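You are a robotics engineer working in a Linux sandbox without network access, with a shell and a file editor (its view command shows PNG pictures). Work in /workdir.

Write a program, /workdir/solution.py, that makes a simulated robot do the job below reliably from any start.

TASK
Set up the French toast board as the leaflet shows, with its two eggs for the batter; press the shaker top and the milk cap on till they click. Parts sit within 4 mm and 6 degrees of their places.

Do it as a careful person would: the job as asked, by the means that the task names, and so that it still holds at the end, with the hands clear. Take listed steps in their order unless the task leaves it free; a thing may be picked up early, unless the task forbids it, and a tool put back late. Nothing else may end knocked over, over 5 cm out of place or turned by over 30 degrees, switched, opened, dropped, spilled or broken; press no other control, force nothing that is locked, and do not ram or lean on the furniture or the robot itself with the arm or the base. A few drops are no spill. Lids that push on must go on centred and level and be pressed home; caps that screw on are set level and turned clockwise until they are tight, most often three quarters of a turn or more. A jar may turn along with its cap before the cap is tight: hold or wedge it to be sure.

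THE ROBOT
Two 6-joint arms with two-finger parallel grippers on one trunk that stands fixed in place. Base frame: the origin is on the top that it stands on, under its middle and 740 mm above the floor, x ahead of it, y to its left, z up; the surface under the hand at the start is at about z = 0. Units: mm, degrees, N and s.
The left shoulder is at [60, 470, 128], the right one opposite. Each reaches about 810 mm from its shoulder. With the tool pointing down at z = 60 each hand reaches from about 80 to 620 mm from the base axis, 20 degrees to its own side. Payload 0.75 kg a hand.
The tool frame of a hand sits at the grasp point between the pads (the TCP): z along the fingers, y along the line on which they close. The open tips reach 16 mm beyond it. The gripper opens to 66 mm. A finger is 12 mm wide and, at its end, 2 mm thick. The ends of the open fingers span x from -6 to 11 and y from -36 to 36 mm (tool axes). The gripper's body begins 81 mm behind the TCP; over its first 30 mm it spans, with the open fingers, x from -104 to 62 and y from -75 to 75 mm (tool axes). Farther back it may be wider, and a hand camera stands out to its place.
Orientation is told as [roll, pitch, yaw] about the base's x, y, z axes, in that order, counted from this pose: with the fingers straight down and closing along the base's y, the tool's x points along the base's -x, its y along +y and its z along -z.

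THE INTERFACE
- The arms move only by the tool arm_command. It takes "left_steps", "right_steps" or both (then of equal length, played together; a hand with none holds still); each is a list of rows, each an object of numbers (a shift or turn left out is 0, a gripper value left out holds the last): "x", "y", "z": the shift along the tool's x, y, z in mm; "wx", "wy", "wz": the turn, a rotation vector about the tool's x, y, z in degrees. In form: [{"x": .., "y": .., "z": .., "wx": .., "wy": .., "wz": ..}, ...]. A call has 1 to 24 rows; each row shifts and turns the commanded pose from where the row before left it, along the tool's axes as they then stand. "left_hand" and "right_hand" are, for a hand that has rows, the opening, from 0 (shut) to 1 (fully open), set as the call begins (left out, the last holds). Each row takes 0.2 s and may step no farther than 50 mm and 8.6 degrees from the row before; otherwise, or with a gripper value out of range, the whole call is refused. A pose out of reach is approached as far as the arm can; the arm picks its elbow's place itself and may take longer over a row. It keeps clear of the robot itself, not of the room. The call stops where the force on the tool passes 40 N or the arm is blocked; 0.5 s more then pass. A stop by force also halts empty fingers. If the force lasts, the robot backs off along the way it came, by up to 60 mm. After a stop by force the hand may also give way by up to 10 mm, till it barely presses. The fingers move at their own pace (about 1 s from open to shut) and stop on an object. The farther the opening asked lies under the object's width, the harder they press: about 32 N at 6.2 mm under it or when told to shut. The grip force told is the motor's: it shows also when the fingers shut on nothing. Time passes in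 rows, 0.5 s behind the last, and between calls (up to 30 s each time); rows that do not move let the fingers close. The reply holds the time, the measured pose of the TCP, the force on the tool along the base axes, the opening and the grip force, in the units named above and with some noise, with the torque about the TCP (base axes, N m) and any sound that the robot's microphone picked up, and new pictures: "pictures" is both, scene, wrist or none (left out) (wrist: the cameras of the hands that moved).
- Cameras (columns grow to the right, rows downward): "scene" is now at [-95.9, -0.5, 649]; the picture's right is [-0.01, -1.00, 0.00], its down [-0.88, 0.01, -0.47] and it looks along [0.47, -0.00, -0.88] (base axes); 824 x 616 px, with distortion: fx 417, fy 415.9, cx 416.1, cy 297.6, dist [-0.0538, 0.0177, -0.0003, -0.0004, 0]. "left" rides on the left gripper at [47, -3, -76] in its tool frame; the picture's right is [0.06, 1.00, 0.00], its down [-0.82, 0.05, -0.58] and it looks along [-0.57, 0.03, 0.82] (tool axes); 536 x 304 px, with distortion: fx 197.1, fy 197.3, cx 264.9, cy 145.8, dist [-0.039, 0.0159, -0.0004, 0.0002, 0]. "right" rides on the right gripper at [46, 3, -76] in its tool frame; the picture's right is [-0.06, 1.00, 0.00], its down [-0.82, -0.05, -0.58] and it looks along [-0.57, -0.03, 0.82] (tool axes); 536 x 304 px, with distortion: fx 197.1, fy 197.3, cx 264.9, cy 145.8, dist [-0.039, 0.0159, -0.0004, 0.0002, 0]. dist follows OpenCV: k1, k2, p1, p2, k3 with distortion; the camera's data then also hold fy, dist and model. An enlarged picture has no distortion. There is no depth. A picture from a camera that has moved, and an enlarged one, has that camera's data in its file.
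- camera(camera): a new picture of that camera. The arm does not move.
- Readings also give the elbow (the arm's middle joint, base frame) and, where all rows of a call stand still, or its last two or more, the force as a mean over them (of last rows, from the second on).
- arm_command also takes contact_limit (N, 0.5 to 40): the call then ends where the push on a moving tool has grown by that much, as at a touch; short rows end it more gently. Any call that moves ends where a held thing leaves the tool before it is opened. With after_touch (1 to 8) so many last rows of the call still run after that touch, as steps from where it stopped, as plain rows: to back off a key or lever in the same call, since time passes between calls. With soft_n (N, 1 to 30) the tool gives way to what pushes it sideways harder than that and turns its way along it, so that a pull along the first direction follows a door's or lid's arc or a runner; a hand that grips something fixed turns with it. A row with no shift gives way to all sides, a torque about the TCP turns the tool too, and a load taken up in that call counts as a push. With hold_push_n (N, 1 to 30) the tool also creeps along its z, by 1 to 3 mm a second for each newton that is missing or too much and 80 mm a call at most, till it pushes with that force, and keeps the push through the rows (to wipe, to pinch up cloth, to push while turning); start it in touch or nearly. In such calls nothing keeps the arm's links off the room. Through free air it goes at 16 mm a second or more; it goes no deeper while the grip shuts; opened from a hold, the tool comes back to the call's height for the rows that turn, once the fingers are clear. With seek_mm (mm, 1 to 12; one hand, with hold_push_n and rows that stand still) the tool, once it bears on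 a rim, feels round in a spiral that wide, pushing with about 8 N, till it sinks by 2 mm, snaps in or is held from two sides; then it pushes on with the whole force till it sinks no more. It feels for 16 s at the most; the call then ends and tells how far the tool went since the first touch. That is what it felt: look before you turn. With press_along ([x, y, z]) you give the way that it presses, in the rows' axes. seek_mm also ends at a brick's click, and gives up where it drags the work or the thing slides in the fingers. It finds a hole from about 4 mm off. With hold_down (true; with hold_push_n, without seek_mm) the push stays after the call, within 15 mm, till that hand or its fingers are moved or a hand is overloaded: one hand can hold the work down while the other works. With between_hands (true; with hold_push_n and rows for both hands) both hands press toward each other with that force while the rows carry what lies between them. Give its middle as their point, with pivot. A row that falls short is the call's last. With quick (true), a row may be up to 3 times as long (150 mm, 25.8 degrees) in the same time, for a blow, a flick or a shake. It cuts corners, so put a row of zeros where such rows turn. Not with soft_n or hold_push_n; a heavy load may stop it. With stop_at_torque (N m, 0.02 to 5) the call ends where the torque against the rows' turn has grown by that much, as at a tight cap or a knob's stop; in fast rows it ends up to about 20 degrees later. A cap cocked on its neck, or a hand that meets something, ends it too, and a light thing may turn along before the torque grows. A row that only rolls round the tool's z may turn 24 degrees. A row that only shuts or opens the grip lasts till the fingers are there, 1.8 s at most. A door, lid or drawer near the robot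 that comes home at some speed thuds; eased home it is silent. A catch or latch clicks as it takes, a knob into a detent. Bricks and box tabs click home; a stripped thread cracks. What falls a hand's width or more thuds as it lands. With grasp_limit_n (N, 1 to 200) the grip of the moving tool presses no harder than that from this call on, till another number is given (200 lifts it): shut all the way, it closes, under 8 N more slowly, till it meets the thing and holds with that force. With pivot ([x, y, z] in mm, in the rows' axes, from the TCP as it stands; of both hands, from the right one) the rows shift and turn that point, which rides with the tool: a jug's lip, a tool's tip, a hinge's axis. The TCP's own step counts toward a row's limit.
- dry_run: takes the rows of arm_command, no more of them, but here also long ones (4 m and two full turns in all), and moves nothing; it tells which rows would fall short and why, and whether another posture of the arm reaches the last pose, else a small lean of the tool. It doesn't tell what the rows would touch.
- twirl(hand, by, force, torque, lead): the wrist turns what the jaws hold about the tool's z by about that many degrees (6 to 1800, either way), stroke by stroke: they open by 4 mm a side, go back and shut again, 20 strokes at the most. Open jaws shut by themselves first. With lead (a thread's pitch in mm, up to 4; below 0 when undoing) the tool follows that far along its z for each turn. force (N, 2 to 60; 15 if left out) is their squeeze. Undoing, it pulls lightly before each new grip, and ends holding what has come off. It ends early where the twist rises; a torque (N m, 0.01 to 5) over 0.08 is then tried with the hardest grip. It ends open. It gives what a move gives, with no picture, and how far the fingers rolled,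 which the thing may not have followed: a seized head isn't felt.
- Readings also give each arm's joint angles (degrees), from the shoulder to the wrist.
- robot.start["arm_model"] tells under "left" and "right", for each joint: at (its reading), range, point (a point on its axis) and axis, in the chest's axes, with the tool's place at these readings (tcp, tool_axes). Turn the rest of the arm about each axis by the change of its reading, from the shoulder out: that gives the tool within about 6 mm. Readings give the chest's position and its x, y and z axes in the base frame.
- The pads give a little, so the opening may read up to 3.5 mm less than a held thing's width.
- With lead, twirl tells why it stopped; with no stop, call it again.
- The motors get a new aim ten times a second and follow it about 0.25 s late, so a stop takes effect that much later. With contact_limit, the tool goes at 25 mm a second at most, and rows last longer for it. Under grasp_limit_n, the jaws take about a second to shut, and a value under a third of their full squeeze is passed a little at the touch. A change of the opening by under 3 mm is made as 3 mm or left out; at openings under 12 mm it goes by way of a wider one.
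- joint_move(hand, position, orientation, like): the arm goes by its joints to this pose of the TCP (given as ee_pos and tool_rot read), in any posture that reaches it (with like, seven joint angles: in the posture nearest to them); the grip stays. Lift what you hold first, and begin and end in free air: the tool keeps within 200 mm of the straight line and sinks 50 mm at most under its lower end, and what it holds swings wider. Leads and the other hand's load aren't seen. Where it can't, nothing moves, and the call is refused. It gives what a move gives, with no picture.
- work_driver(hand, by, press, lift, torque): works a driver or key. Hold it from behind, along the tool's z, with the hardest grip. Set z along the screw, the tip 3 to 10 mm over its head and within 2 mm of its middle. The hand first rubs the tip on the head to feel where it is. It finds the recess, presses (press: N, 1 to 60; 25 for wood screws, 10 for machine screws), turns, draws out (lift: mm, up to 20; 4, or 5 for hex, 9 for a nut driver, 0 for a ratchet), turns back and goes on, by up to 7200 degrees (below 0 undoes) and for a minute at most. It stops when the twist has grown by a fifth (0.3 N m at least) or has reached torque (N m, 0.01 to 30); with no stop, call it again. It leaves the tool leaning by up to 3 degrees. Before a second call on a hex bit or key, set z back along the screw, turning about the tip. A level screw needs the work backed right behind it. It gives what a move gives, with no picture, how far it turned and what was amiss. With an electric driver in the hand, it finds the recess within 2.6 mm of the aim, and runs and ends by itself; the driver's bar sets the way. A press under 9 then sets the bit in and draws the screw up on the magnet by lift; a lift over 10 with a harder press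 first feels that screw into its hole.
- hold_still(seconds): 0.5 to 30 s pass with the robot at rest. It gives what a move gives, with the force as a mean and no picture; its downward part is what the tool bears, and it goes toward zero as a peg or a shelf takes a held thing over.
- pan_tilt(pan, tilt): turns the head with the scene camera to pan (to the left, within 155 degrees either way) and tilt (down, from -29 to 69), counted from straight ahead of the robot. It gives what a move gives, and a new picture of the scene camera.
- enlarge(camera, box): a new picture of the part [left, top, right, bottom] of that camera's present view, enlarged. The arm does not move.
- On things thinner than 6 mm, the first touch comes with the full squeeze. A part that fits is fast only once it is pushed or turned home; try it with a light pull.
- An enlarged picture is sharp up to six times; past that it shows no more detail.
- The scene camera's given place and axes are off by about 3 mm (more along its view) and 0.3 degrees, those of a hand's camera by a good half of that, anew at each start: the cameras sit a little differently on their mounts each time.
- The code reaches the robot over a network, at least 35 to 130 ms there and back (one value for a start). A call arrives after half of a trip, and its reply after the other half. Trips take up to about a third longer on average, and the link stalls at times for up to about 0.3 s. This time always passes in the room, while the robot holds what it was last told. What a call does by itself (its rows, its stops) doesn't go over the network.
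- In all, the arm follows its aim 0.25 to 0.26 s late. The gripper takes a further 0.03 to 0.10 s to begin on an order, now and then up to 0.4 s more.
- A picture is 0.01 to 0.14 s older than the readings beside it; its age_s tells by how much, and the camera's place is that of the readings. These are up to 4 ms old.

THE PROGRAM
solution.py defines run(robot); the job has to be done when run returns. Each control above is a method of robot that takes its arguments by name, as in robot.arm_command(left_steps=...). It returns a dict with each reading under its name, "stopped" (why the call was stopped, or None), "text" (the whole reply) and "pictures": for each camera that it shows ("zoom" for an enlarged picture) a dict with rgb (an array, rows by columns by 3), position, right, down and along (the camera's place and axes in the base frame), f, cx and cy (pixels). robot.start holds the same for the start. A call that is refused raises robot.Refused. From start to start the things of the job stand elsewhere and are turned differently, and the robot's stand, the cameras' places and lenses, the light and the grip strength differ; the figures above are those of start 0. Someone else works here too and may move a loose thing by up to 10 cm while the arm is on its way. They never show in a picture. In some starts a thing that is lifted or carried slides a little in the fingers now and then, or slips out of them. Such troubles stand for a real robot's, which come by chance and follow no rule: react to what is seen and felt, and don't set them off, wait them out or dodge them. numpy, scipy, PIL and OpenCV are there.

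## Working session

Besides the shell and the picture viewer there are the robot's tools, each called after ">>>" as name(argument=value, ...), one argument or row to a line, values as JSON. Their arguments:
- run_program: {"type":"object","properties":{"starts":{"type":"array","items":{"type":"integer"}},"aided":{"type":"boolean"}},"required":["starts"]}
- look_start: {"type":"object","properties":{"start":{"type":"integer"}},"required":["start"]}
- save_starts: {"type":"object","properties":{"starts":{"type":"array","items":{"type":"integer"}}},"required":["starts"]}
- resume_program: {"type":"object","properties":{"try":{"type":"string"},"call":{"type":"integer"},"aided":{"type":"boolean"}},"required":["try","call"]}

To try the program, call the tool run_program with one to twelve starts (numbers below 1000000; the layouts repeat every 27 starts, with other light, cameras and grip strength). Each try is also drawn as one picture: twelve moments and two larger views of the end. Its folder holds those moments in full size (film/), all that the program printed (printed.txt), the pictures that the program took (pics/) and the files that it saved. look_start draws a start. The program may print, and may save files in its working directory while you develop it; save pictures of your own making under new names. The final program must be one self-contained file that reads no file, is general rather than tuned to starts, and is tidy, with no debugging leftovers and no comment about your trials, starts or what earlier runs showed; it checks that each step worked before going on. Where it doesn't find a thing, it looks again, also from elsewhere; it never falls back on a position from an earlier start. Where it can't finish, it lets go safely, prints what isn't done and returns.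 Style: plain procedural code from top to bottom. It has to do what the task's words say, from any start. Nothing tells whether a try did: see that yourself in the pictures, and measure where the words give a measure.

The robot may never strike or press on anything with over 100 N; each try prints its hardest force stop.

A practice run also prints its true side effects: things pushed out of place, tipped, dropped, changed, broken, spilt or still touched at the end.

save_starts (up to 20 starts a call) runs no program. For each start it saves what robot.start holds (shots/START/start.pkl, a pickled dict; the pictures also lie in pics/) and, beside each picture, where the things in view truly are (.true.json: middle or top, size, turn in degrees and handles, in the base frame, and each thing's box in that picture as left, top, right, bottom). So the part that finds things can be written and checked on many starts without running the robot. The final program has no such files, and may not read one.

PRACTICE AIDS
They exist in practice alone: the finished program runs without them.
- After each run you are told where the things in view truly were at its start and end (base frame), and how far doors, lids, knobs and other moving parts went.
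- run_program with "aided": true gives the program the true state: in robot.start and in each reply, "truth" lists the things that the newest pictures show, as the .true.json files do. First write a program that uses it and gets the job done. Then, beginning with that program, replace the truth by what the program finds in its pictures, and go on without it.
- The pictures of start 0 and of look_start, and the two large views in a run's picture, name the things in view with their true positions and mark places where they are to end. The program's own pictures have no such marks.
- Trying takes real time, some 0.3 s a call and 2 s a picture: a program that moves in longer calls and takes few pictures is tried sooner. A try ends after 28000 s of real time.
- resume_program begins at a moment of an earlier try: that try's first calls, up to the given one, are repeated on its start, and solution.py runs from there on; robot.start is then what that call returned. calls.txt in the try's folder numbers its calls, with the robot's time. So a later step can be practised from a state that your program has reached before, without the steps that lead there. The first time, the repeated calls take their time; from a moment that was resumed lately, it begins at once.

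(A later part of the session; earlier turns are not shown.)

```bash
cd /workdir/dev/src; cat 1_*.py 2_*.py 3_*.py 4_*.py
```

```text
"""Sets up the French toast board with two soft-jointed arms.

Every thing is known by its shape, which is matched to the edges in the pictures. The hand
cameras also tell how far the arms' readings are off. Each step of the leaflet is planned clear of
everything else, carried out by feel, checked with the scene camera and repeated if it failed.
Units are mm, degrees and N; a pose is a 4 x 4 matrix.
"""
from itertools import product
from types import SimpleNamespace as Record

import cv2
import numpy as np
from scipy.spatial import ConvexHull
from scipy.spatial.transform import Rotation


class Setback(Exception):
    """A move did not go as planned."""


# Geometry

def turn(vector):
    return cv2.Rodrigues(np.radians(np.array(vector, float)))[0]


def turn_of(matrix):
    return Rotation.from_matrix(matrix[:3, :3]).as_rotvec(degrees=True)


def pose(place=(0, 0, 0), rotation=np.eye(3)):
    matrix = np.eye(4)
    matrix[:3, :3], matrix[:3, 3] = rotation, place
    return matrix


def yawed(angle):
    return pose(rotation=turn([0, 0, angle]))


def raised(frame, height):
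    return pose([0, 0, height]) @ frame


def inverse(frame):
    return pose(-frame[:3, 3] @ frame[:3, :3], frame[:3, :3].T)


def apply(frame, points):
    return np.asarray(points, float) @ frame[:3, :3].T + frame[:3, 3]


def unit(vectors):
    return vectors / np.maximum(np.linalg.norm(vectors, axis=-1, keepdims=True), 1e-9)


def tilt(axis):
    return np.degrees(np.arccos(np.clip(axis[2], -1, 1)))


def heading(frame):
    return np.degrees(np.arctan2(frame[1, 0], frame[0, 0]))


def motion(twist, pivot):
    """The rigid motion that shifts the pivot by twist[:3] and turns about it by twist[3:]."""
    rotation = turn(twist[3:])
    return pose(pivot - rotation @ pivot + twist[:3], rotation)


def twist_of(change, pivot):
    return np.r_[apply(change, pivot) - pivot, turn_of(change)]


def between(start, end, shares):
    twist = twist_of(end @ inverse(start), start[:3, 3])
    return [motion(twist * share, start[:3, 3]) @ start for share in shares]


def span(start, end):
    """How far apart two poses are, with a degree counted as 5 mm."""
    return max(np.linalg.norm((end - start)[:3, 3]), 5 * np.linalg.norm(turn_of(inverse(start) @ end)))


def milestones(frames):
    return np.cumsum([0, *(span(start, end) + 1e-6 for start, end in zip(frames, frames[1:]))])


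def eased(steps):
    return (1 - np.cos(np.linspace(0, np.pi, int(steps) + 3)[1:])) / 2


def paced(frames, stride=18):
    """Poses about a stride apart along this line of poses, which start and stop gently."""
    marks = milestones(frames)
    places = np.interp(eased(marks[-1] / stride) * marks[-1], marks, range(len(marks)))
    legs = np.minimum(places.astype(int), len(frames) - 2)
    return [between(frames[leg], frames[leg + 1], [place - leg])[0] for leg, place in zip(legs, places)]


# Shapes, each in its own frame with z up from its foot

def ring(radius, z, at=(0, 0), across=None):
    angles = np.radians(np.arange(0, 360, 6))
    return np.column_stack([at[0] + radius * np.cos(angles),
                            at[1] + (across or radius) * np.sin(angles), z + 0 * angles])


def lathe(*profile, at=(0, 0)):
    return np.vstack([ring(radius, z, at) for radius, z in profile])


def rectangle(a, b, z, at=(0, 0), corner=0):
    angles = np.linspace(0, np.pi / 2, 5 if corner else 1)
    arc = np.column_stack([np.cos(angles), np.sin(angles)]) * corner + [a - corner, b - corner]
    outline = np.vstack([arc, arc[::-1] * [-1, 1], -arc, arc[::-1] * [1, -1]]) + at
    return np.column_stack([outline, np.full(len(outline), z)])


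def box(xs, ys, zs):
    return np.array(list(product(xs, ys, zs)), float)


def labels(radius, half_angle, low, high):
    angles = np.radians(np.linspace(-half_angle, half_angle, 17))
    arc = radius * np.column_stack([np.sin(angles), np.cos(angles), 0 * angles])
    outline = np.vstack([arc + [0, 0, low], arc[::-1] + [0, 0, high]])
    return [outline, outline * [-1, -1, 1]]


def shape(hulls=(), lines=(), blocks=(), hollow=False):
    """Hulls are convex solids whose outline shows, blocks only take up room, lines are edges."""
    solids = []
    for points in blocks if hollow else [*hulls, *blocks]:
        planes = np.unique(ConvexHull(points).equations.round(4), axis=0)
        middle = points.mean(0)
        solids.append(Record(points=points, planes=planes, middle=middle,
                             radius=np.linalg.norm(points - middle, axis=1).max()))
    return Record(hulls=hulls, lines=lines, solids=solids,
                  points=np.vstack([*hulls, *lines, *blocks]))


BOARD_TOP, HOLE_FLOOR, ROW = 30.3, 16, -68
OVALS, EGG_HOLES = [(-95, 45), (95, 45)], [(-165, ROW), (-100, ROW)]
MILK_HOLE, SQUARE_HOLE, VANILLA_HOLE, TUBE = (-22, ROW), (54, ROW), (118, ROW), (172.2, ROW)
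TUBE_TOP = 72
TUB_FOOT = ring(52.3, 3.3, across=38.5)
TUB_RIM = ring(82.2, 66.3 + 11.5 * ring(1, 0)[:, 0] ** 2, across=53.7)
FORK_HEAD = np.array([(0, y, z) for y, z in [
    (2.9, 91), (2.9, 118), (11.7, 132), (11.7, 140), (10.2, 176), (8.5, 176), (7, 140),
    (5.5, 140), (4, 176), (2.3, 176), (0.7, 140)]], float)
FORK_OUTLINE = np.vstack([FORK_HEAD, FORK_HEAD[::-1] * [1, -1, 1]])
SHAKER_LABEL = box((20.8,), (-18, 18), (18.5, 47.9))[[0, 1, 3, 2]]

BOARD = shape(
    lines=[rectangle(200, 110, BOARD_TOP), rectangle(22, 22, BOARD_TOP, SQUARE_HOLE),
           *(ring(59.2, BOARD_TOP, at, 43.8) for at in OVALS),
           *(ring(21.3, BOARD_TOP, at) for at in EGG_HOLES),
           ring(27.5, BOARD_TOP, MILK_HOLE), ring(18.2, BOARD_TOP, VANILLA_HOLE),
           ring(12.2, TUBE_TOP, TUBE), ring(8.6, TUBE_TOP - 1.8, TUBE)],
    blocks=[box((-200, 200), (-110, 110), (0, BOARD_TOP)),
            lathe((12.2, BOARD_TOP), (12.2, TUBE_TOP - 4), at=TUBE)])
TRAY = shape(
    [np.vstack([rectangle(104.3, 154.3, z, corner=12) for z in (0.5, 11)])], hollow=True,
    blocks=[box((-100, 100), (-150, 150), (0, 4)),
            *(box((s * 99.5, s * 103.5), (-148, 148), (0, 11.4)) for s in (1, -1)),
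            *(box((-98, 98), (s * 149.5, s * 153.5), (0, 11.4)) for s in (1, -1))])
TUB = shape([np.vstack([ring(49.3, 0, across=35.5), TUB_FOOT, TUB_RIM])], [TUB_RIM])
EGG = shape([lathe(*((22 * np.sin(a) * (1 + 0.104 * np.cos(a)), 28.5 * (1 - np.cos(a)))
                     for a in np.linspace(0.05, np.pi - 0.05, 21)))])
MILK = shape([lathe((22.5, 0), (26, 3.5), (26, 66.2), (21.4, 78), (16, 92.6)),
              lathe((16, 92.6), (16, 103.4)), lathe((17.5, 103.4), (17.5, 109.2), (16, 110.7))],
             labels(26, 60, 24.3, 56))
SHAKER = shape([np.vstack([rectangle(17, 17, 0), rectangle(20.8, 20.8, 3.8, corner=3.8),
                           rectangle(20.8, 20.8, 63.6, corner=3.8), rectangle(17, 17, 67.4)]),
                lathe((16.9, 67.4), (16.9, 78.5), (16, 79.4))],
               [ring(14.6, 79.4), *(apply(yawed(a), SHAKER_LABEL) for a in range(0, 360, 90))])
VANILLA = shape([lathe((14.4, 0), (17.1, 2.7), (17.1, 56), (14.2, 62), (10.9, 66), (9, 69.4)),
                 lathe((10.9, 74.2), (10.9, 88.3), (10.2, 89))], labels(17.1, 61, 20.2, 45.7))
CAP = shape([lathe((20.5, 0), (20.5, 12.2))], [ring(20.5, 12.2)])
TOP = shape([lathe((19.7, 0), (19.7, 16.4))], [ring(19.7, 16.4)])
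FORK = shape([lathe((4.9, 0), (7.3, 2.8), (7.3, 87.4), (5.3, 91.3))], [FORK_OUTLINE])


def fingers(gap):
    finger = np.vstack([box((-5, 9), (0, 3), (16.5,)), box((-22, 30), (0, 38), (-62, -81))])
    return [(finger + [0, gap / 2, 0]) * [1, side, 1] for side in (1, -1)]


GRIPPER_BODY = [box((-26, 26), (-75, 75), (-111, -81)), box((-104, -26), (-23, 23), (-165, -81)),
                box((26, 62), (-16, 16), (-111, -78)), box((-32, 32), (-38, 38), (-225, -111))]


# Matching shapes to pictures. A body is a pair of a shape and its pose.

def make_view(picture, correction):
    axes = np.column_stack([picture[key] for key in ("right", "down", "along")])
    frame = correction @ pose(picture["position"], Rotation.from_matrix(axes).as_matrix())
    image = cv2.GaussianBlur(picture["rgb"].astype(np.float32) + 25, (0, 0), 0.8)
    slope = (cv2.Sobel(image, -1, 1, 0) + 1j * cv2.Sobel(image, -1, 0, 1)) / (8 * image)
    grain = (slope ** 2).sum(2) / ((np.abs(slope) ** 2).sum(2) + 0.04 ** 2)
    return Record(frame=frame, image=image, size=np.array(image.shape[1::-1]), f=picture["f"],
                  centre=np.array([picture["cx"], picture["cy"]]),
                  grain=np.dstack([grain.real, grain.imag]).astype(np.float32))


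def project(view, points):
    local = (points - view.frame[:3, 3]) @ view.frame[:3, :3]
    return view.centre + view.f * local[..., :2] / np.maximum(local[..., 2:], 1)


def in_picture(view, pixels, margin=3):
    return ((pixels > margin) & (pixels < view.size - 1 - margin)).all(-1)


def sample(image, pixels):
    spots = pixels.reshape(-1, *pixels.shape[-2:]).astype(np.float32)
    values = cv2.remap(image, spots, None, cv2.INTER_LINEAR, borderMode=cv2.BORDER_REPLICATE)
    return values.reshape(pixels.shape[:-1] + image.shape[2:])


def hidden(points, eye, bodies):
    covered = np.zeros(len(points), bool)
    for form, frame in bodies:
        local, origin = apply(inverse(frame), points), apply(inverse(frame), eye)
        rays = unit(local - origin)
        for solid in form.solids:
            miss = np.linalg.norm(np.cross(solid.middle - origin, rays), axis=1)
            near = np.flatnonzero((miss < solid.radius) & ~covered)
            normals, offsets = solid.planes[:, :3], solid.planes[:, 3] + 0.5
            at_point, at_eye = local[near] @ normals.T + offsets, normals @ origin + offsets
            cut = at_point / (at_point - at_eye + 1e-9)
            enters = np.where(at_point > at_eye, cut, 0).max(1, initial=0)
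            leaves = np.where(at_point > at_eye, 1, cut).min(1, initial=1)
            covered[near] = (enters < leaves) & (at_eye > 0).any()
    return covered


def edge_points(view, bodies, others=(), spacing=5):
    """Points on the bodies' edges that the view shows, their normals in it, and which lie on hulls."""
    eye = view.frame[:3, 3]
    loops = [apply(frame, line) for form, frame in bodies for line in form.lines]
    on_lines = sum(map(len, loops))
    for form, frame in bodies:
        for hull in form.hulls:
            points = apply(frame, hull)
            ahead = unit(points.mean(0) - eye)
            side = unit(np.cross(ahead, [0.3, 0.5, 0.8]))
            flat = (points - eye) @ np.column_stack([side, np.cross(ahead, side)])
            flat *= 1000 / np.maximum((points - eye) @ ahead, 1)[:, None]
            loops.append(points[cv2.convexHull(flat.astype(np.float32), returnPoints=False)[:, 0]])
    starts = np.vstack(loops)
    spans = np.vstack([np.roll(loop, -1, 0) for loop in loops]) - starts
    counts = (np.linalg.norm(spans, axis=1) / 3).astype(int) + 1
    steps = np.repeat(spans / counts[:, None], counts, 0)
    starts = np.repeat(starts, counts, 0) + steps * np.concatenate([*map(np.arange, counts)])[:, None]
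    begin, end = project(view, starts), project(view, starts + steps)
    lengths = np.linalg.norm(end - begin, axis=1) * in_picture(view, begin)
    lengths *= (starts - eye) @ view.frame[:3, 2] > 45
    run = np.cumsum(lengths)
    marks = np.arange(spacing / 2, run[-1], spacing)
    k = np.searchsorted(run, marks)
    points = starts[k] + steps[k] * (1 - (run[k] - marks) / lengths[k])[:, None]
    shown = in_picture(view, project(view, points)) & ~hidden(points, eye, [*bodies, *others])
    return points[shown], unit(end - begin)[k][shown, ::-1] * [1, -1], k[shown] >= counts[:on_lines].sum()


def edge_offsets(view, pixels, normals, reach):
    """How far along each normal the likeliest edge of the picture lies, and its contrast."""
    offsets = np.arange(-reach - 1.5, reach + 1.6, 0.5)
    along = np.arange(-2, 3)[:, None, None] * (normals[:, ::-1] * [1, -1])[:, None, None]
    grid = pixels[:, None, None] + along + offsets[:, None] * normals[:, None, None]
    profile = sample(view.image, grid).mean(1)
    profile /= profile.mean(1, keepdims=True)
    slope, offsets = np.linalg.norm(profile[:, 2:] - profile[:, :-2], axis=2), offsets[2:-2]
    before, peak, after = slope[:, :-2], slope[:, 1:-1], slope[:, 2:]
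    worth = (peak >= before) * (peak > after) * np.sqrt(peak) * np.exp(-(offsets / reach) ** 2)
    best = np.arange(len(pixels)), worth.argmax(1)
    before, peak, after = before[best], peak[best], after[best]
    fine = 0.25 * (before - after) / np.minimum(before - 2 * peak + after, -1e-9)
    return offsets[best[1]] + fine * (worth[best] > 0), peak * (worth[best] > 0)


def alignment(grain, pixels, normals):
    """How well the picture's edges at these pixels run across these normals, from -1 to 1."""
    doubled = np.column_stack([normals[:, 0] ** 2 - normals[:, 1] ** 2, 2 * normals.prod(1)])
    return (sample(grain, pixels) * doubled).sum(-1)


def agreement(views, bodies, others):
    """The alignment at each point of the bodies' edges in the views."""
    scores = [np.zeros(0)]
    for view in views:
        points, normals, _ = edge_points(view, bodies, others, 3)
        if len(points):
            scores.append(alignment(view.grain, project(view, points), normals))
    return np.concatenate(scores)


def pixel_rates(view, points, pivot):
    pixels = project(view, points)
    rates = [project(view, apply(motion(twist, pivot), points)) - pixels for twist in np.eye(6) / 100]
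    return pixels, 100 * np.stack(rates, -1)


def rough_match(views, bodies, others, pivot, spread):
    """Tries random motions, ever finer, and gives the one that lays most edges onto edges."""
    sights = []
    for view in views:
        points, normals, _ = edge_points(view, bodies, others)
        if len(points) >= 10:
            few = slice(None, None, len(points) // 150 + 1)
            pixels, rates = pixel_rates(view, points[few], pivot)
            sights.append((view, pixels, normals[few], rates @ spread))
    size = spread.shape[1]
    if not sights:
        return np.zeros(size)
    rates = np.concatenate([sight[3] for sight in sights])
    gains, modes = np.linalg.eigh(np.einsum("nai,naj->ij", rates, rates) / len(rates))
    random = np.random.default_rng(0)
    trials = 1.3 * random.normal(size=(5000, size)) * np.linspace(0, 1, 5000)[:, None] ** 0.2
    for blur in np.geomspace(max(np.sqrt(gains.sum()) / 5, 1.2), 1.2, 4):
        grains = [cv2.GaussianBlur(sight[0].grain, (0, 0), blur) for sight in sights]
        for _ in range(3):
            score = sum(alignment(grain, pixels + np.einsum("nai,mi->mna", rates, trials), normals).sum(1)
                        for grain, (_, pixels, normals, rates) in zip(grains, sights))
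            best = trials[np.argsort(-score * np.exp(-0.01 * (trials ** 2).sum(1)))[:50]]
            strides = np.minimum(0.5 * blur / np.sqrt(np.abs(gains) + 1e-9), 0.4)
            trials = np.vstack([best, np.repeat(best, 16, 0) + random.normal(size=(800, size)) * strides @ modes.T])
    return best[0]


def rarity(normals, chosen):
    """Weights for the chosen edge points by which all directions of edges count alike."""
    return chosen / (15 + (np.abs(normals @ normals[chosen].T) > 0.95).sum(1))


def match(views, bodies, others, pivot, spread):
    """Moves the bodies together till their edges fit the views.

    The motion is the twist spread @ amounts about the pivot, with amounts about 1 in size. Gives
    that motion, the amounts, their covariance, and the shares of all edge points and of those on the
    outlines that were found.
    """
    amounts = rough_match(views, bodies, others, pivot, spread)
    for reach in (5, 3, 2, 2):
        change = motion(spread @ amounts, pivot)
        parts = []
        for view in views:
            points, normals, outer = edge_points(view, [(form, change @ frame) for form, frame in bodies], others)
            if len(points) >= 10:
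                pixels, rates = pixel_rates(view, points, apply(change, pivot))
                parts.append((np.einsum("na,nai->ni", normals, rates) @ spread,
                              *edge_offsets(view, pixels, normals, reach), alignment(view.grain, pixels, normals),
                              rarity(normals, outer >= 0), rarity(normals, outer)))
        if not parts:
            return Record(change=np.eye(4), share=0, outline=0, count=0)
        rates, offsets, contrast, aligned, all_edges, outlines = map(np.concatenate, zip(*parts))
        step = np.zeros(len(amounts))
        for _ in range(4):
            misfit = (offsets - rates @ step) / (reach / 3.5)
            weights = 0.25 * contrast ** 2 / (contrast ** 2 + 0.04 ** 2) / (1 + misfit ** 2) ** 2
            information = rates.T @ (rates * weights[:, None]) + np.eye(len(amounts))
            step = np.linalg.solve(information, rates.T @ (weights * offsets) - amounts)
        amounts = amounts + step
    found = (np.abs(offsets - rates @ step) < 1.2) & (aligned > 0.1)
    return Record(change=motion(spread @ amounts, pivot), amounts=amounts, covariance=np.linalg.inv(information),
                  share=found @ all_edges / all_edges.sum(), outline=found @ outlines / max(outlines.sum(), 1),
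                  count=len(found))


# The kinds of things, and the ways a hand can hold them

DOWN = np.diag([-1.0, 1.0, -1.0])

# Bounds on log(red / green), log(blue / green) and log(green), less those of the table
WOOD = [(-0.1, 0.3), (-0.55, 0.15), (-0.6, 0.4)]
COOL = [(-9, -0.1), (-9, 9), (-9, 9)]
SLATE = [(-0.48, -0.13), (0.12, 0.5), (-1.1, -0.05)]
GREEN = [(-9, -0.5), (-9, -0.1), (-9, 9)]
RED = [(0.6, 9), (-9, 9), (-9, 9)]
BLUE = [(-9, -0.55), (0.55, 9), (-9, 9)]
BROWN = [(0.2, 0.7), (-0.8, 0), (-1.6, -0.2)]
WHITE = [(-0.28, 0.02), (0.03, 0.36), (-0.45, 9)]
BLACK = [(-0.4, 0.2), (-0.1, 0.5), (-9, -0.6)]
STEEL = [(-0.3, 0.03), (0.04, 0.38), (-1.1, 0.9)]
TOPPLED = (25, 55, 90)


def grips_at(site, slants, below):
    """Tool poses that close along the site's y, with the fingertips this far along its z."""
    grips = []
    for slant, roll in product(slants, (0, 180)):
        angle = np.radians(abs(slant))
        pad = [2, 0, 16.5 - (below - 7 * np.sin(angle)) / np.cos(angle)]
        grips.append(site @ pose(rotation=turn([0, slant, 0]) @ turn([0, 0, roll])) @ inverse(pose(pad)))
    return grips


def round_grips(height, below, slants=(0, 12, 22, 32, 42, 54)):
    return [grip for angle in range(0, 360, 15)
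            for grip in grips_at(pose([0, 0, height], turn([0, 0, angle]) @ DOWN), slants, below)]


def side_grips(height, below, slants, step=15):
    """Grips from the side of an upright thing, leaning toward its head."""
    return [grip for angle in range(0, 360, step)
            for grip in grips_at(pose([0, 0, height], turn([0, 0, angle]) @ turn([0, 90, 0])), slants, below)]


def rim_grips():
    grips = []
    for k in (*range(7, 24, 2), *range(37, 54, 2)):
        across = unit(np.cross(TUB_RIM[k + 1] - TUB_RIM[k - 1], TUB_RIM[k] - TUB_FOOT[k]))
        down = unit(across * across[2] - [0, 0, 1])
        site = pose(TUB_RIM[k] + 12 * down, np.column_stack([np.cross(across, down), across, down]))
        grips += grips_at(site, (-45, -30, -15, 0, 15, 30, 45), 11)
    return grips


def axis(*heights):
    return box((-2, 2), (-2, 2), heights)


def kind(form, colours, period, holds=(), squeeze=200, spins=True, rests=((0, 0),), falls=(), belt=None):
    """Colours are pairs of a colour and points that show it; the middle of the first is the mark.
    The thing looks the same after a turn by its period (0: any turn), and spins if it fits its place
    at any turn. Holds are pairs of a width and grips, the best first. Rests are pairs of a tilt and a
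    height over the ground at which it is laid out, falls further tilts that it may have after a slip.
    The belt of a bottle runs round it through its labels."""
    return Record(form=form, colours=colours, mark=colours[0][1].mean(0), period=period, holds=holds,
                  squeeze=squeeze, spins=spins, rests=rests, falls=falls, belt=belt,
                  middle=np.array([0, 0, form.points[:, 2].max() / 2]))


def holds_for(sort, frame):
    """The holds for a thing with this pose. One that has fallen over is taken by its middle, wherever it is slim."""
    holds, points = [], apply(frame, sort.form.points)
    if sort.falls and tilt(frame[:3, 2]) > 20:
        lengthwise = np.degrees(np.arctan2(frame[1, 2], frame[0, 2]))
        for angle, below in product((0, 20, -20, 90, 45, -45), (10.5, 7)):
            site = pose(apply(frame, sort.middle), turn([0, 0, lengthwise + angle]) @ DOWN)
            width = np.ptp(points @ site[:3, 1])
            if width < 58 and (angle == 0 or sort.form is EGG):
                holds.append((width, grips_at(inverse(frame) @ site, range(-60, 61, 10), below)))
    return [*holds, *sort.holds]


def tumbled(sort, frame, leans, step):
    """The pose, tilted about the thing's middle by each of these angles and toward all sides."""
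    return [frame @ motion(np.r_[0, 0, 0, turn([0, 0, side]) @ [0, lean, 0]], sort.middle)
            for lean in leans for side in range(0, 360, step)]


def resting(sort, lean, yaw):
    """The pose, so tilted and turned, with the mark over the origin and the lowest point at z = 0."""
    frame = pose(rotation=turn([0, 0, yaw]) @ turn([0, lean, 0])) @ pose(-sort.mark)
    return raised(frame, -apply(frame, sort.form.points)[:, 2].min())


def along_tray(out):
    sides, ends = box((-104 - out, 104 + out), range(-135, 136, 45), (2,)), box(range(-80, 81, 40), (-154 - out, 154 + out), (2,))
    return np.vstack([sides, ends])


KINDS = {
    "board": kind(BOARD, [(WOOD, axis(30))], 360),
    "tray": kind(TRAY, [(SLATE, box((-85, 0, 85), range(-135, 136, 54), (4,))), (COOL, along_tray(-12)),
                        (WOOD, along_tray(14))], 180),
    "tub": kind(TUB, [(GREEN, ring(50, 35, across=32)[::5])], 180, [(2, rim_grips())],
                spins=False, falls=(20,)),
    "vanilla": kind(VANILLA, [(RED, axis(80, 86))], 180, [(22, round_grips(82, 10))],
                    falls=TOPPLED, belt=lathe((17.1, 22.5), (17.1, 43))),
    "cap": kind(CAP, [(BLUE, ring(12, 8)[::10])], 0, [(41, round_grips(10, 8)), (41, round_grips(11, 2.3))]),
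    "shaker": kind(SHAKER, [(BROWN, axis(62, 72, 78))], 90, [(34, round_grips(76, 6.5))],
                   spins=False, falls=TOPPLED),
    "milk": kind(MILK, [(WHITE, axis(75, 90, 105))], 180, [(35, round_grips(106, 12))],
                 falls=TOPPLED, belt=lathe((26, 27), (26, 53))),
    "egg": kind(EGG, [(WHITE, ring(8, 32)[::10])], 0, [(44, round_grips(26, 10.5))],
                squeeze=9, falls=(45, 90)),
    "fork": kind(FORK, [(BLACK, axis(9, 27, 45, 63, 81)), (WHITE, box((0,), (-1, 1), (105, 120, 128, 135)))], 180,
                 [(2.5, [grip for angle in (90, 270) for grip in grips_at(pose([0, 0, 166], turn([0, 0, angle]) @ DOWN),
                                                                          (0, 12, 22, 32, 42, 52), 12)]),
                  *((14.6, side_grips(56, below, (52, 45, 38, 28, 15))) for below in (8.5, 5.8))],
                 rests=((90, 6.7), (90, 0))),
    "top": kind(TOP, [(STEEL, ring(12, 14)[::10])], 0, [(39.4, round_grips(12, 8.5)), (39.4, round_grips(14, 4.5))]),
}
```

```bash
cd /workdir/dev/src; cat 5_*.py 6_*.py
```

```text
# The arms. Joints are waist, shoulder, elbow, forearm roll, wrist pitch and wrist roll.

LIMITS = np.array([[-170, 170], [-95, 66], [24, 165], [-165, 165], [12, 120], [-168, 168]])
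DEAD_BAND = np.array([0.24, 0, 0.4, 0.08, 0.08, 0.22])
STIFFNESS = np.array([43, 265, 227, 10, 37, 10]) * 1000.0  # N mm per radian
# Spread of the joints' offsets, the arm's stand and the camera's mount, and its growth per look
ERROR_SPREAD = np.array([1.5, 0.8, 0.8, 3, 2, 2, 4, 4, 1, 0.1, 0.1, 0.4, 1.2, 1.2, 1.2, 0.2, 0.2, 0.2])
ERROR_DRIFT = np.array([0.05, 0.08, 0.08, 0.1, 0.1, 0.1, 0.4, 0.4, 0.4, *[0] * 9])
STAND = shape(blocks=[lathe((112, 0), (112, 24)), lathe((68, 0), (68, 165))])
UPPER_ARM = shape(blocks=[box((-22, 22), (-30, 30), (120, 320)), box((-22, 85), (-35, 35), (275, 325))])
FOREARM = shape(blocks=[box((-25, 25), (-30, 30), (0, 320))])


def make_arm(name, side, park):
    return Record(name=name, side=side, shoulder=np.array([60, 470 * side, 128]), park=pose(park, DOWN),
                  errors=np.zeros(18), covariance=np.diag(ERROR_SPREAD ** 2), way=np.zeros(6),
                  sag=np.array([0, 0.25, -0.5, 0, 0, 0]), held=None)


def links(arm, joints):
    """The frames of upper arm, forearm and tool at these joint readings."""
    upper = pose(arm.shoulder, turn([0, 0, -arm.side * joints[0]]) @ turn([0, joints[1], 0]))
    fore = upper @ pose([59.55, 0, 300], turn([0, joints[2], 0]))
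    wrist = turn([0, 0, -arm.side * joints[3]]) @ turn([0, joints[4], 0]) @ turn([0, 0, -arm.side * joints[5]])
    return upper, fore, fore @ pose([0, 0, 300], wrist) @ pose([0, 0, 199.7])


def solve(arm, tool):
    """The joint readings at which the tool reads as this pose, or the nearest to it."""
    x, y, z = tool[:3, 3] - 199.7 * tool[:3, 2] - arm.shoulder
    bend = np.arccos(np.clip((x * x + y * y + z * z - 305.85 ** 2 - 300 ** 2) / (600 * 305.85), -1, 1))
    lean = np.arctan2(np.hypot(x, y), z) - np.arctan2(300 * np.sin(bend), 305.85 + 300 * np.cos(bend))
    waist, lean, bend = np.degrees([np.arctan2(y, x), lean, bend])
    wrist = (turn([0, 0, waist]) @ turn([0, lean + bend, 0])).T @ tool[:3, :3]
    forearm, roll = np.degrees(np.arctan2([wrist[1, 2], wrist[2, 1]], [wrist[0, 2], -wrist[2, 0]]))
    return np.array([-arm.side * waist, lean - 11.23, bend + 11.23,
                     -arm.side * forearm, tilt(wrist[:, 2]), -arm.side * roll])


def true_tool(arm, joints, errors):
    return motion(errors[6:12], arm.shoulder) @ links(arm, joints + errors[:6])[2]


def tool_pose(arm):
    return true_tool(arm, arm.joints, arm.errors)


def joints_for(arm, tool):
    """The joint readings at which the tool truly has this pose."""
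    return solve(arm, inverse(motion(arm.errors[6:12], arm.shoulder)) @ tool) - arm.errors[:6]


def camera_correction(arm, errors):
    mount = motion(errors[12:], np.array([47, 0, -76]))
    return true_tool(arm, arm.joints, errors) @ mount @ inverse(links(arm, arm.joints)[2])


def arm_bodies(arm):
    upper, fore, _ = links(arm, arm.joints + arm.errors[:6])
    return [(STAND, pose(arm.shoulder * [1, 1, 0])), (UPPER_ARM, upper), (FOREARM, fore),
            (shape(blocks=fingers(arm.gap) + GRIPPER_BODY), tool_pose(arm))]


def read(job, reply):
    for arm in job.arms:
        rotation = Rotation.from_euler("xyz", reply[f"{arm.name}_tool_rot"], degrees=True).as_matrix()
        arm.joints = solve(arm, pose(reply[f"{arm.name}_ee_pos"], rotation @ DOWN))
        arm.gap = reply[f"{arm.name}_finger_gap"]
    job.clicks += any(sound in str(reply.get("heard")) for sound in ("click", "snap"))
    return reply


def lead(arm, joints, way):
    """How far the command has to lead joints that move this way. The shoulder's load grows with the reach."""
    reach = np.hypot(*(apply(links(arm, joints)[1], [0, 0, 300]) - arm.shoulder)[:2])
    return arm.sag + DEAD_BAND * way + [0, reach * (1.35 * way[1] - 3) / 1000, 0, 0, 0, 0]


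def aim_for(arm, joints, before):
    """The command that brings the joints here, allowing for their sag and friction."""
    arm.way = np.where(np.abs(joints - before) > 0.02, np.sign(joints - before), arm.way)
    return np.maximum(joints + lead(arm, joints, arm.way), LIMITS[:, 0] - 8)


def arrive(job, arm, aim, reply, gain=1):
    """Takes in the reply to a move, and this share of the miss as sag."""
    read(job, reply)
    stopped = "out of reach" if "out of reach" in reply["text"] else reply["stopped"]
    arm.aim = arm.joints + lead(arm, arm.joints, np.zeros(6)) if stopped else aim
    if arm.held is not None and ("left the tool" in str(reply["stopped"]) or arm.gap < arm.least_gap):
        arm.held = None
        raise Setback(f"the {arm.name} hand has lost its hold")
    if stopped:
        raise Setback(f"the {arm.name} arm was stopped: {stopped}")
    arm.sag = arm.sag + gain * (aim - arm.joints - lead(arm, arm.joints, arm.way))
    return reply


def swing(job, arm, tool):
    """Goes to this pose by the joints, in legs so short that the robot takes no way of its own."""
    goal = joints_for(arm, tool)
    legs = int(np.abs(goal - arm.joints)[:5].max() / 60) + 1
    for joints in np.linspace(arm.joints, goal, legs + 1)[1:]:
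        aim = aim_for(arm, joints, arm.joints)
        order = links(arm, aim)[2]
        angles = Rotation.from_matrix(order[:3, :3] @ DOWN).as_euler("xyz", degrees=True)
        reply = job.robot.joint_move(hand=arm.name, position=order[:3, 3].tolist(),
                                     orientation=angles.tolist(), like=np.insert(aim, 2, 0).tolist())
        arrive(job, arm, aim, reply)


def rows_through(arm, aims):
    """The rows that take the command through these joint angles."""
    tools, rows = [links(arm, aim)[2] for aim in (arm.aim, *aims)], []
    for start, end in zip(tools, tools[1:]):
        rows.append(dict(zip(("x", "y", "z", "wx", "wy", "wz"), twist_of(inverse(start) @ end, np.zeros(3)).tolist())))
    return rows


def follow(job, arm, path, gain=1, **options):
    """Leads the tool through these true poses."""
    path = list(path)
    while path:
        aims, before = [arm.aim], arm.joints
        while path and len(aims) < 20:
            joints = joints_for(arm, path.pop(0))
            aim, before = aim_for(arm, joints, before), joints
            pieces = int(span(links(arm, aims[-1])[2], links(arm, aim)[2]) / 40) + 1
            aims += list(np.linspace(aims[-1], aim, pieces + 1)[1:])
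        reply = job.robot.arm_command(**{f"{arm.name}_steps": rows_through(arm, aims[1:])}, **options)
        arrive(job, arm, aim, reply, gain)
    return reply


def in_reach(job, arm, tool):
    """Asks the robot whether the arm can swing to above this pose and go down to it."""
    above, *below = (joints_for(arm, raised(tool, height)) for height in (50, 25, -4))
    rows = rows_through(arm, [*np.linspace(arm.aim, above, 14)[1:], *below])
    return "fall short" not in job.robot.dry_run(**{f"{arm.name}_steps": rows})["text"]


def glide(job, arm, tool, stride=18, **options):
    return follow(job, arm, paced([tool_pose(arm), tool], stride), **options)


def settle(job, arm, tool, tolerance):
    for _ in range(6):
        miss = twist_of(tool @ inverse(tool_pose(arm)), tool[:3, 3])
        if np.linalg.norm(miss[:3]) < tolerance and np.linalg.norm(miss[3:]) < 1:
            return
        follow(job, arm, between(tool_pose(arm), tool, (0.5, 1)), 0.6)


def park(job, arm):
    swing(job, arm, arm.park)


def set_fingers(job, arm, gap, squeeze=200):
    return read(job, job.robot.arm_command(**{f"{arm.name}_steps": [{}] * 7, f"{arm.name}_hand": gap / 66},
                                           grasp_limit_n=squeeze))


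# Finding things. A thing whose place isn't known has the pose None.

REGIONS = [box((40, 600), ys, (0, 60)) for ys in ((100, 620), (-320, 320), (-620, -100))]
# How far a thing's tilt is in doubt, once it is measured and after it may have fallen
KNOWN_LEAN, ANY_LEAN = 0.2, 9


def body(thing):
    return thing.kind.form, thing.pose


def known_bodies(job, but=None):
    return [body(thing) for thing in job.things if thing.pose is not None and thing is not but]


def robot_bodies(job):
    return [part for arm in job.arms for part in arm_bodies(arm)]


def scene_view(job, points):
    """An enlarged view of the scene camera that takes in these points."""
    whole = job.whole
    local = (points - whole["position"]) @ np.column_stack([whole["right"], whole["down"], whole["along"]])
    flat = local[:, :2] / local[:, 2:]
    flat *= 1 + whole["dist"][0] * (flat ** 2).sum(1, keepdims=True)
    pixels, size = flat * whole["f"] + [whole["cx"], whole["cy"]], np.array(whole["rgb"].shape[1::-1])
    half = size * np.clip(((np.ptp(pixels, axis=0) + 24) / size).max(), 1 / 6, 1) / 2
    middle = np.clip((pixels.min(0) + pixels.max(0)) / 2, half, size - half)
    reply = job.robot.enlarge(camera="scene", box=[int(x) for x in (*middle - half, *middle + half)])
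    return make_view(reply["pictures"]["zoom"], job.level)


def close_view(job, thing, frame):
    return scene_view(job, apply(frame, thing.kind.form.points))


def hand_view(job, arm, but=None):
    """The view of the hand's camera. Where it sees the known things corrects the arm's errors."""
    read(job, job.robot.hold_still(seconds=0.5))
    picture = job.robot.enlarge(camera=arm.name, box=[48, 0, 488, 250])["pictures"]["zoom"]
    correction, pivot = camera_correction(arm, arm.errors), tool_pose(arm)[:3, 3]
    view = make_view(picture, correction)
    rates = np.column_stack([twist_of(correction @ inverse(camera_correction(arm, arm.errors + nudge)), pivot)
                             for nudge in np.eye(18) / 100]) * 100
    root = np.linalg.cholesky(arm.covariance + np.diag(ERROR_DRIFT ** 2))
    others = arm_bodies(arm)[3:]
    if arm.held is not None or but is not None and but.pose is not None:
        others.append((but.kind.form, but.pose if arm.held is None else tool_pose(arm) @ arm.held))
    fit = match([view], known_bodies(job, but), others, pivot, rates @ root)
    if fit.share > 0.5 and fit.count > 40:
        arm.errors = arm.errors + root @ fit.amounts
        arm.covariance = root @ fit.covariance @ root.T
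        view.frame = camera_correction(arm, arm.errors) @ inverse(correction) @ view.frame
    return view


def outline_score(view, form, frame, others):
    """How well the outline of a thing that is turned like this fits the view, here or nearby."""
    points, normals, _ = edge_points(view, [(form, frame)], others)
    shifts = box(np.arange(-4, 4.1, 0.5), np.arange(-4, 4.1, 0.5), (0,)) @ view.frame[:3, :3].T
    if len(points) < 10:
        return 0
    return alignment(view.grain, project(view, points + shifts[:, None]), normals).mean(1).max()


def fit_thing(job, thing, guess, views, shift, lift, lean, spin):
    """The pose that fits the views, within about these mm and degrees of the guess, and how well.
    Trust is the milder measure, for a thing that is expected there: bare metal may not show.
    An egg looks much alike whichever way it lies, so if its tilt is in doubt, all tilts are tried."""
    sort, others = thing.kind, known_bodies(job, thing) + robot_bodies(job)
    fit = match(views, [(sort.form, guess)], others, apply(guess, sort.mark),
                np.diag([shift, shift, lift, lean, lean, spin]))
    if sort.form is EGG and lean >= 1 and 0.2 < fit.share < 0.95:
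        frames = sorted(tumbled(sort, fit.change @ guess, range(20, 180, 15), 20),
                        key=lambda frame: -sum(outline_score(view, EGG, frame, others) for view in views))
        fits = [match(views, [(EGG, frame)], others, apply(frame, sort.middle), np.diag([2.5] * 3 + [6] * 3))
                for frame in frames[:6]]
        best = np.argmax([other.share for other in fits])
        if fits[best].share > fit.share + 0.08:
            fit, guess = fits[best], frames[best]
    share, outline = (fit.share, fit.outline) if fit.count >= 20 else (0, 0)
    return Record(pose=fit.change @ guess, share=share, trust=max(share, outline - 0.1))


def label_contrast(view, sort, frame, others):
    """How much the labels of a bottle with this pose differ from the bare wall between them."""
    points = apply(frame, sort.belt)
    pixels, sight = project(view, points), unit(view.frame[:3, 3] - points)
    facing = (unit(sort.belt * [1, 1, 0]) @ frame[:3, :3].T * sight).sum(1)
    shown = (facing > 0.15) & in_picture(view, pixels) & ~hidden(points, view.frame[:3, 3], others)
    printed = np.abs(unit(sort.belt[shown, :2])[:, 1]) > 0.5
    if printed.all() or not printed.any():
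        return 0
    tones = np.log(sample(view.image, pixels))[shown]
    return printed.var() * shown.sum() * np.sum((tones[printed].mean(0) - tones[~printed].mean(0)) ** 2)


def best_turned(job, thing, frame, views):
    sort, others = thing.kind, known_bodies(job, thing) + robot_bodies(job)
    frames = [frame @ yawed(angle) for angle in range(0, sort.period or 1, 3)]
    if sort.belt is None:
        return max(frames, key=lambda turned: agreement(views, [(sort.form, turned)], others).sum())
    return max(frames, key=lambda turned: sum(label_contrast(view, sort, turned, others) for view in views))


def table_tone(views):
    grid = box(range(80, 520, 10), range(-560, 560, 10), (0,))
    colours = np.vstack([sample(view.image, project(view, grid))[in_picture(view, project(view, grid))]
                         for view in views])
    reddest = colours[:, 0] > np.percentile(colours[:, 0], 60)
    return np.log(np.median(colours[reddest], axis=0) - 10)


def has_colour(values, table, colour):
    tone = (np.log(values - 10) - table) @ np.array([[1, 0, 0], [-1, -1, 1], [0, 1, 0]])
    low, high = np.transpose(colour)
    return ((tone > low) & (tone < high)).all(-1)


def colour_shares(view, table, sort, frame, shifts):
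    """For each shift of a thing from this pose, the share of its colours that the view shows."""
    return np.mean([has_colour(sample(view.image, project(view, apply(frame, points) + shifts[:, None])),
                               table, colour).mean(1) for colour, points in sort.colours], axis=0)


def free_spots(job, sort, step):
    """Points of a grid on the table, the trays and the board, where a thing of this kind may be."""
    grid = box(np.arange(-20, 640, step), np.arange(-640, 640, step), (0,))
    ground = relief([body(thing) for thing in job.things if thing.pose is not None and not thing.kind.holds])
    if not sort.holds:
        return grid[height_at(cv2.dilate(ground, np.ones((50, 50))), grid) == 0]
    grid[:, 2] = height_at(ground, grid)
    return grid[height_at(relief(known_bodies(job)), grid) <= grid[:, 2]]


def guesses(job, sort, rests, view, table):
    """Poses at which the view shows the colours and outline of this kind, with scores and handicaps."""
    eye, size = view.frame[:3, 3], np.ptp(sort.form.points, axis=0).max()
    step, turn_step = (3, 1000 / size if size > 150 else 15) if sort.holds else (8, 3)
    stride = step * view.f / (1.15 * eye[2])
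    coloured = has_colour(view.image, table, sort.colours[0][0]).astype(np.float32)
    coloured = cv2.blur(coloured, (int((4 if sort.holds else 20) * stride) + 1,) * 2)
    grain = cv2.GaussianBlur(view.grain, (0, 0), stride / 2.5)
    grid, found = free_spots(job, sort, step), []
    for lean, foot in rests:
        rise = foot + apply(resting(sort, lean, 0), sort.mark)[2]
        handicap = 0.12 * ((lean, foot) != rests[0])
        spots = grid + [0, 0, rise]
        pixels = project(view, spots)
        columns, rows = np.clip(pixels.round().astype(int), 0, view.size - 1).T
        spots = spots[in_picture(view, pixels, 5 * stride) & (coloured[rows, columns] > 0.2)]
        if sort.holds:
            spots = spots[~hidden(spots, eye, known_bodies(job) + robot_bodies(job))]
        patches = spots[:, :2] // (40 * step) @ [1000, 1]
        for patch in np.unique(patches):
            group = spots[patches == patch]
            middle, trials = group.mean(0), []
            for yaw in np.arange(0, 360 if lean % 180 else sort.period or 1, turn_step):
                frame = pose(middle + [0, 0, foot - rise]) @ resting(sort, lean, yaw)
                shares = colour_shares(view, table, sort, frame, group - middle)
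                shifts, shares = (group - middle)[shares > 0.4], shares[shares > 0.4]
                if not len(shifts):
                    continue
                points, normals, _ = edge_points(view, [(sort.form, frame)], (), 2 * stride)
                if len(points) >= 10:
                    scores = alignment(grain, project(view, points + shifts[:, None]), normals).sum(1)
                    scores = scores / (len(points) + 5) + shares / 2
                    trials.append((scores.max() - handicap, pose(shifts[scores.argmax()]) @ frame, handicap))
            found += sorted(trials, key=lambda trial: -trial[0])[:1]
    return found


def refine(job, thing, guess, views, lean, any_turn):
    """Fits the thing to close views, if so wished at whatever turn about its own axis."""
    lift, spin = (1.5 + lean / 3, 6) if thing.kind.holds else (0.3, 1.5)
    fit = fit_thing(job, thing, guess, views, 4, lift, lean, spin)
    if fit.trust < 0.25:
        return fit
    guess = best_turned(job, thing, fit.pose, views) if any_turn else fit.pose
    return fit_thing(job, thing, guess, views, 2.5, lift / 2, lean, spin / 2)


def strayed(thing, frame):
    """How far this pose is from where the thing was last known to be."""
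    return 0 if thing.last is None else np.linalg.norm((frame - thing.last)[:2, 3])


def search(job, thing, views, from_scene):
    """Looks for the thing in the views, and checks the likeliest places more closely."""
    sort, table = thing.kind, table_tone(views)
    rests = [*sort.rests, *((lean, 0) for lean in sort.falls if thing.lean == ANY_LEAN)]
    found = [guess for view in views for guess in guesses(job, sort, rests, view, table)]
    found.sort(key=lambda guess: strayed(thing, guess[1]) / 1500 - guess[0])
    best, tried = 0.55 if sort.holds else 0.3, []
    for _, guess, handicap in found:
        if best > 0.85 - 0.04 * len(tried) or len(tried) == 7 + 5 * (thing.lean == ANY_LEAN):
            break
        if any((np.abs(guess - other)[:3] < [0.3, 0.3, 0.3, 5]).all() for other in tried):
            continue
        tried.append(guess)
        close = [close_view(job, thing, guess), *(thing.glimpses if from_scene else views)]
        fit = refine(job, thing, guess, close, thing.lean, bool(sort.holds))
        best_view = close[0] if from_scene else views[0]
        shown, whole = (len(agreement([best_view], [(sort.form, fit.pose)], others))
                        for others in (known_bodies(job, thing) + robot_bodies(job), ()))
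        colours = colour_shares(best_view, table, sort, fit.pose, np.zeros((1, 3)))[0]
        worth = fit.share + (colours - 0.8) * len(sort.colours) / 3 - handicap / 2
        if shown > 0.4 * whole and worth > best:
            best, thing.pose = worth, fit.pose


def level_by_board(job, views):
    """Corrects the scene camera so that the board lies flat on the table."""
    board = job.board
    seen = fit_thing(job, board, board.pose, [close_view(job, board, board.pose)], 3, 3, 0.4, 1).pose
    board.pose = pose([*seen[:2, 3], 0]) @ yawed(heading(seen))
    job.level = board.pose @ inverse(seen) @ job.level
    for view in views:
        view.frame = board.pose @ inverse(seen) @ view.frame


def likeness(job, thing, views):
    """How well the views agree with the thing's pose: 1 if they don't show it, 0 if it has none."""
    if thing.pose is None:
        return 0
    scores = agreement(views, [body(thing)], known_bodies(job, thing) + robot_bodies(job))
    return scores.mean() if len(scores) > 20 else 1


def recheck(job, thing, views):
    """If the thing has moved, fits it anew near where it was or at its seat, or else forgets its pose."""
    before, like = thing.pose, likeness(job, thing, views)
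    sure, possible = (0.55, 0.3) if thing.kind.holds else (0.7, 0.7)
    if like >= sure:
        return
    places = [] if before is None else [(before, thing.lean)]
    if thing.tried and seat_pose(thing) is not None:
        turns = range(0, thing.kind.period if thing.kind.spins else 0, 45)
        places += [(seat_pose(thing) @ yawed(angle), 1) for angle in turns or (0,)]
    for guess, lean in places:
        fit = refine(job, thing, guess, [close_view(job, thing, guess), *thing.glimpses], lean, guess is not before)
        thing.pose = fit.pose
        if fit.trust > 0.6 and likeness(job, thing, views) > possible:
            thing.lean = lean
            return
    thing.pose = before if like > possible else None


def survey(job):
    """Checks with the scene camera that all things are where they were, and finds those that aren't."""
    views = [scene_view(job, region) for region in REGIONS]
    for things in ([job.board], job.trays, job.parts, job.trays):
        for thing in things:
            recheck(job, thing, views)
        for thing in sorted(things, key=lambda thing: list(KINDS).index(thing.name)):
            if thing.pose is None:
                search(job, thing, views, True)
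                if thing is job.board and thing.pose is not None:
                    level_by_board(job, views)
            if thing.pose is None and thing.last is not None and thing.kind.holds and thing.lean < ANY_LEAN:
                thing.lean = ANY_LEAN
                search(job, thing, views, True)
            thing.last, thing.glimpses = thing.last if thing.pose is None else thing.pose, []


def seat_pose(thing):
    return None if thing.base.pose is None else thing.base.pose @ thing.seat
```

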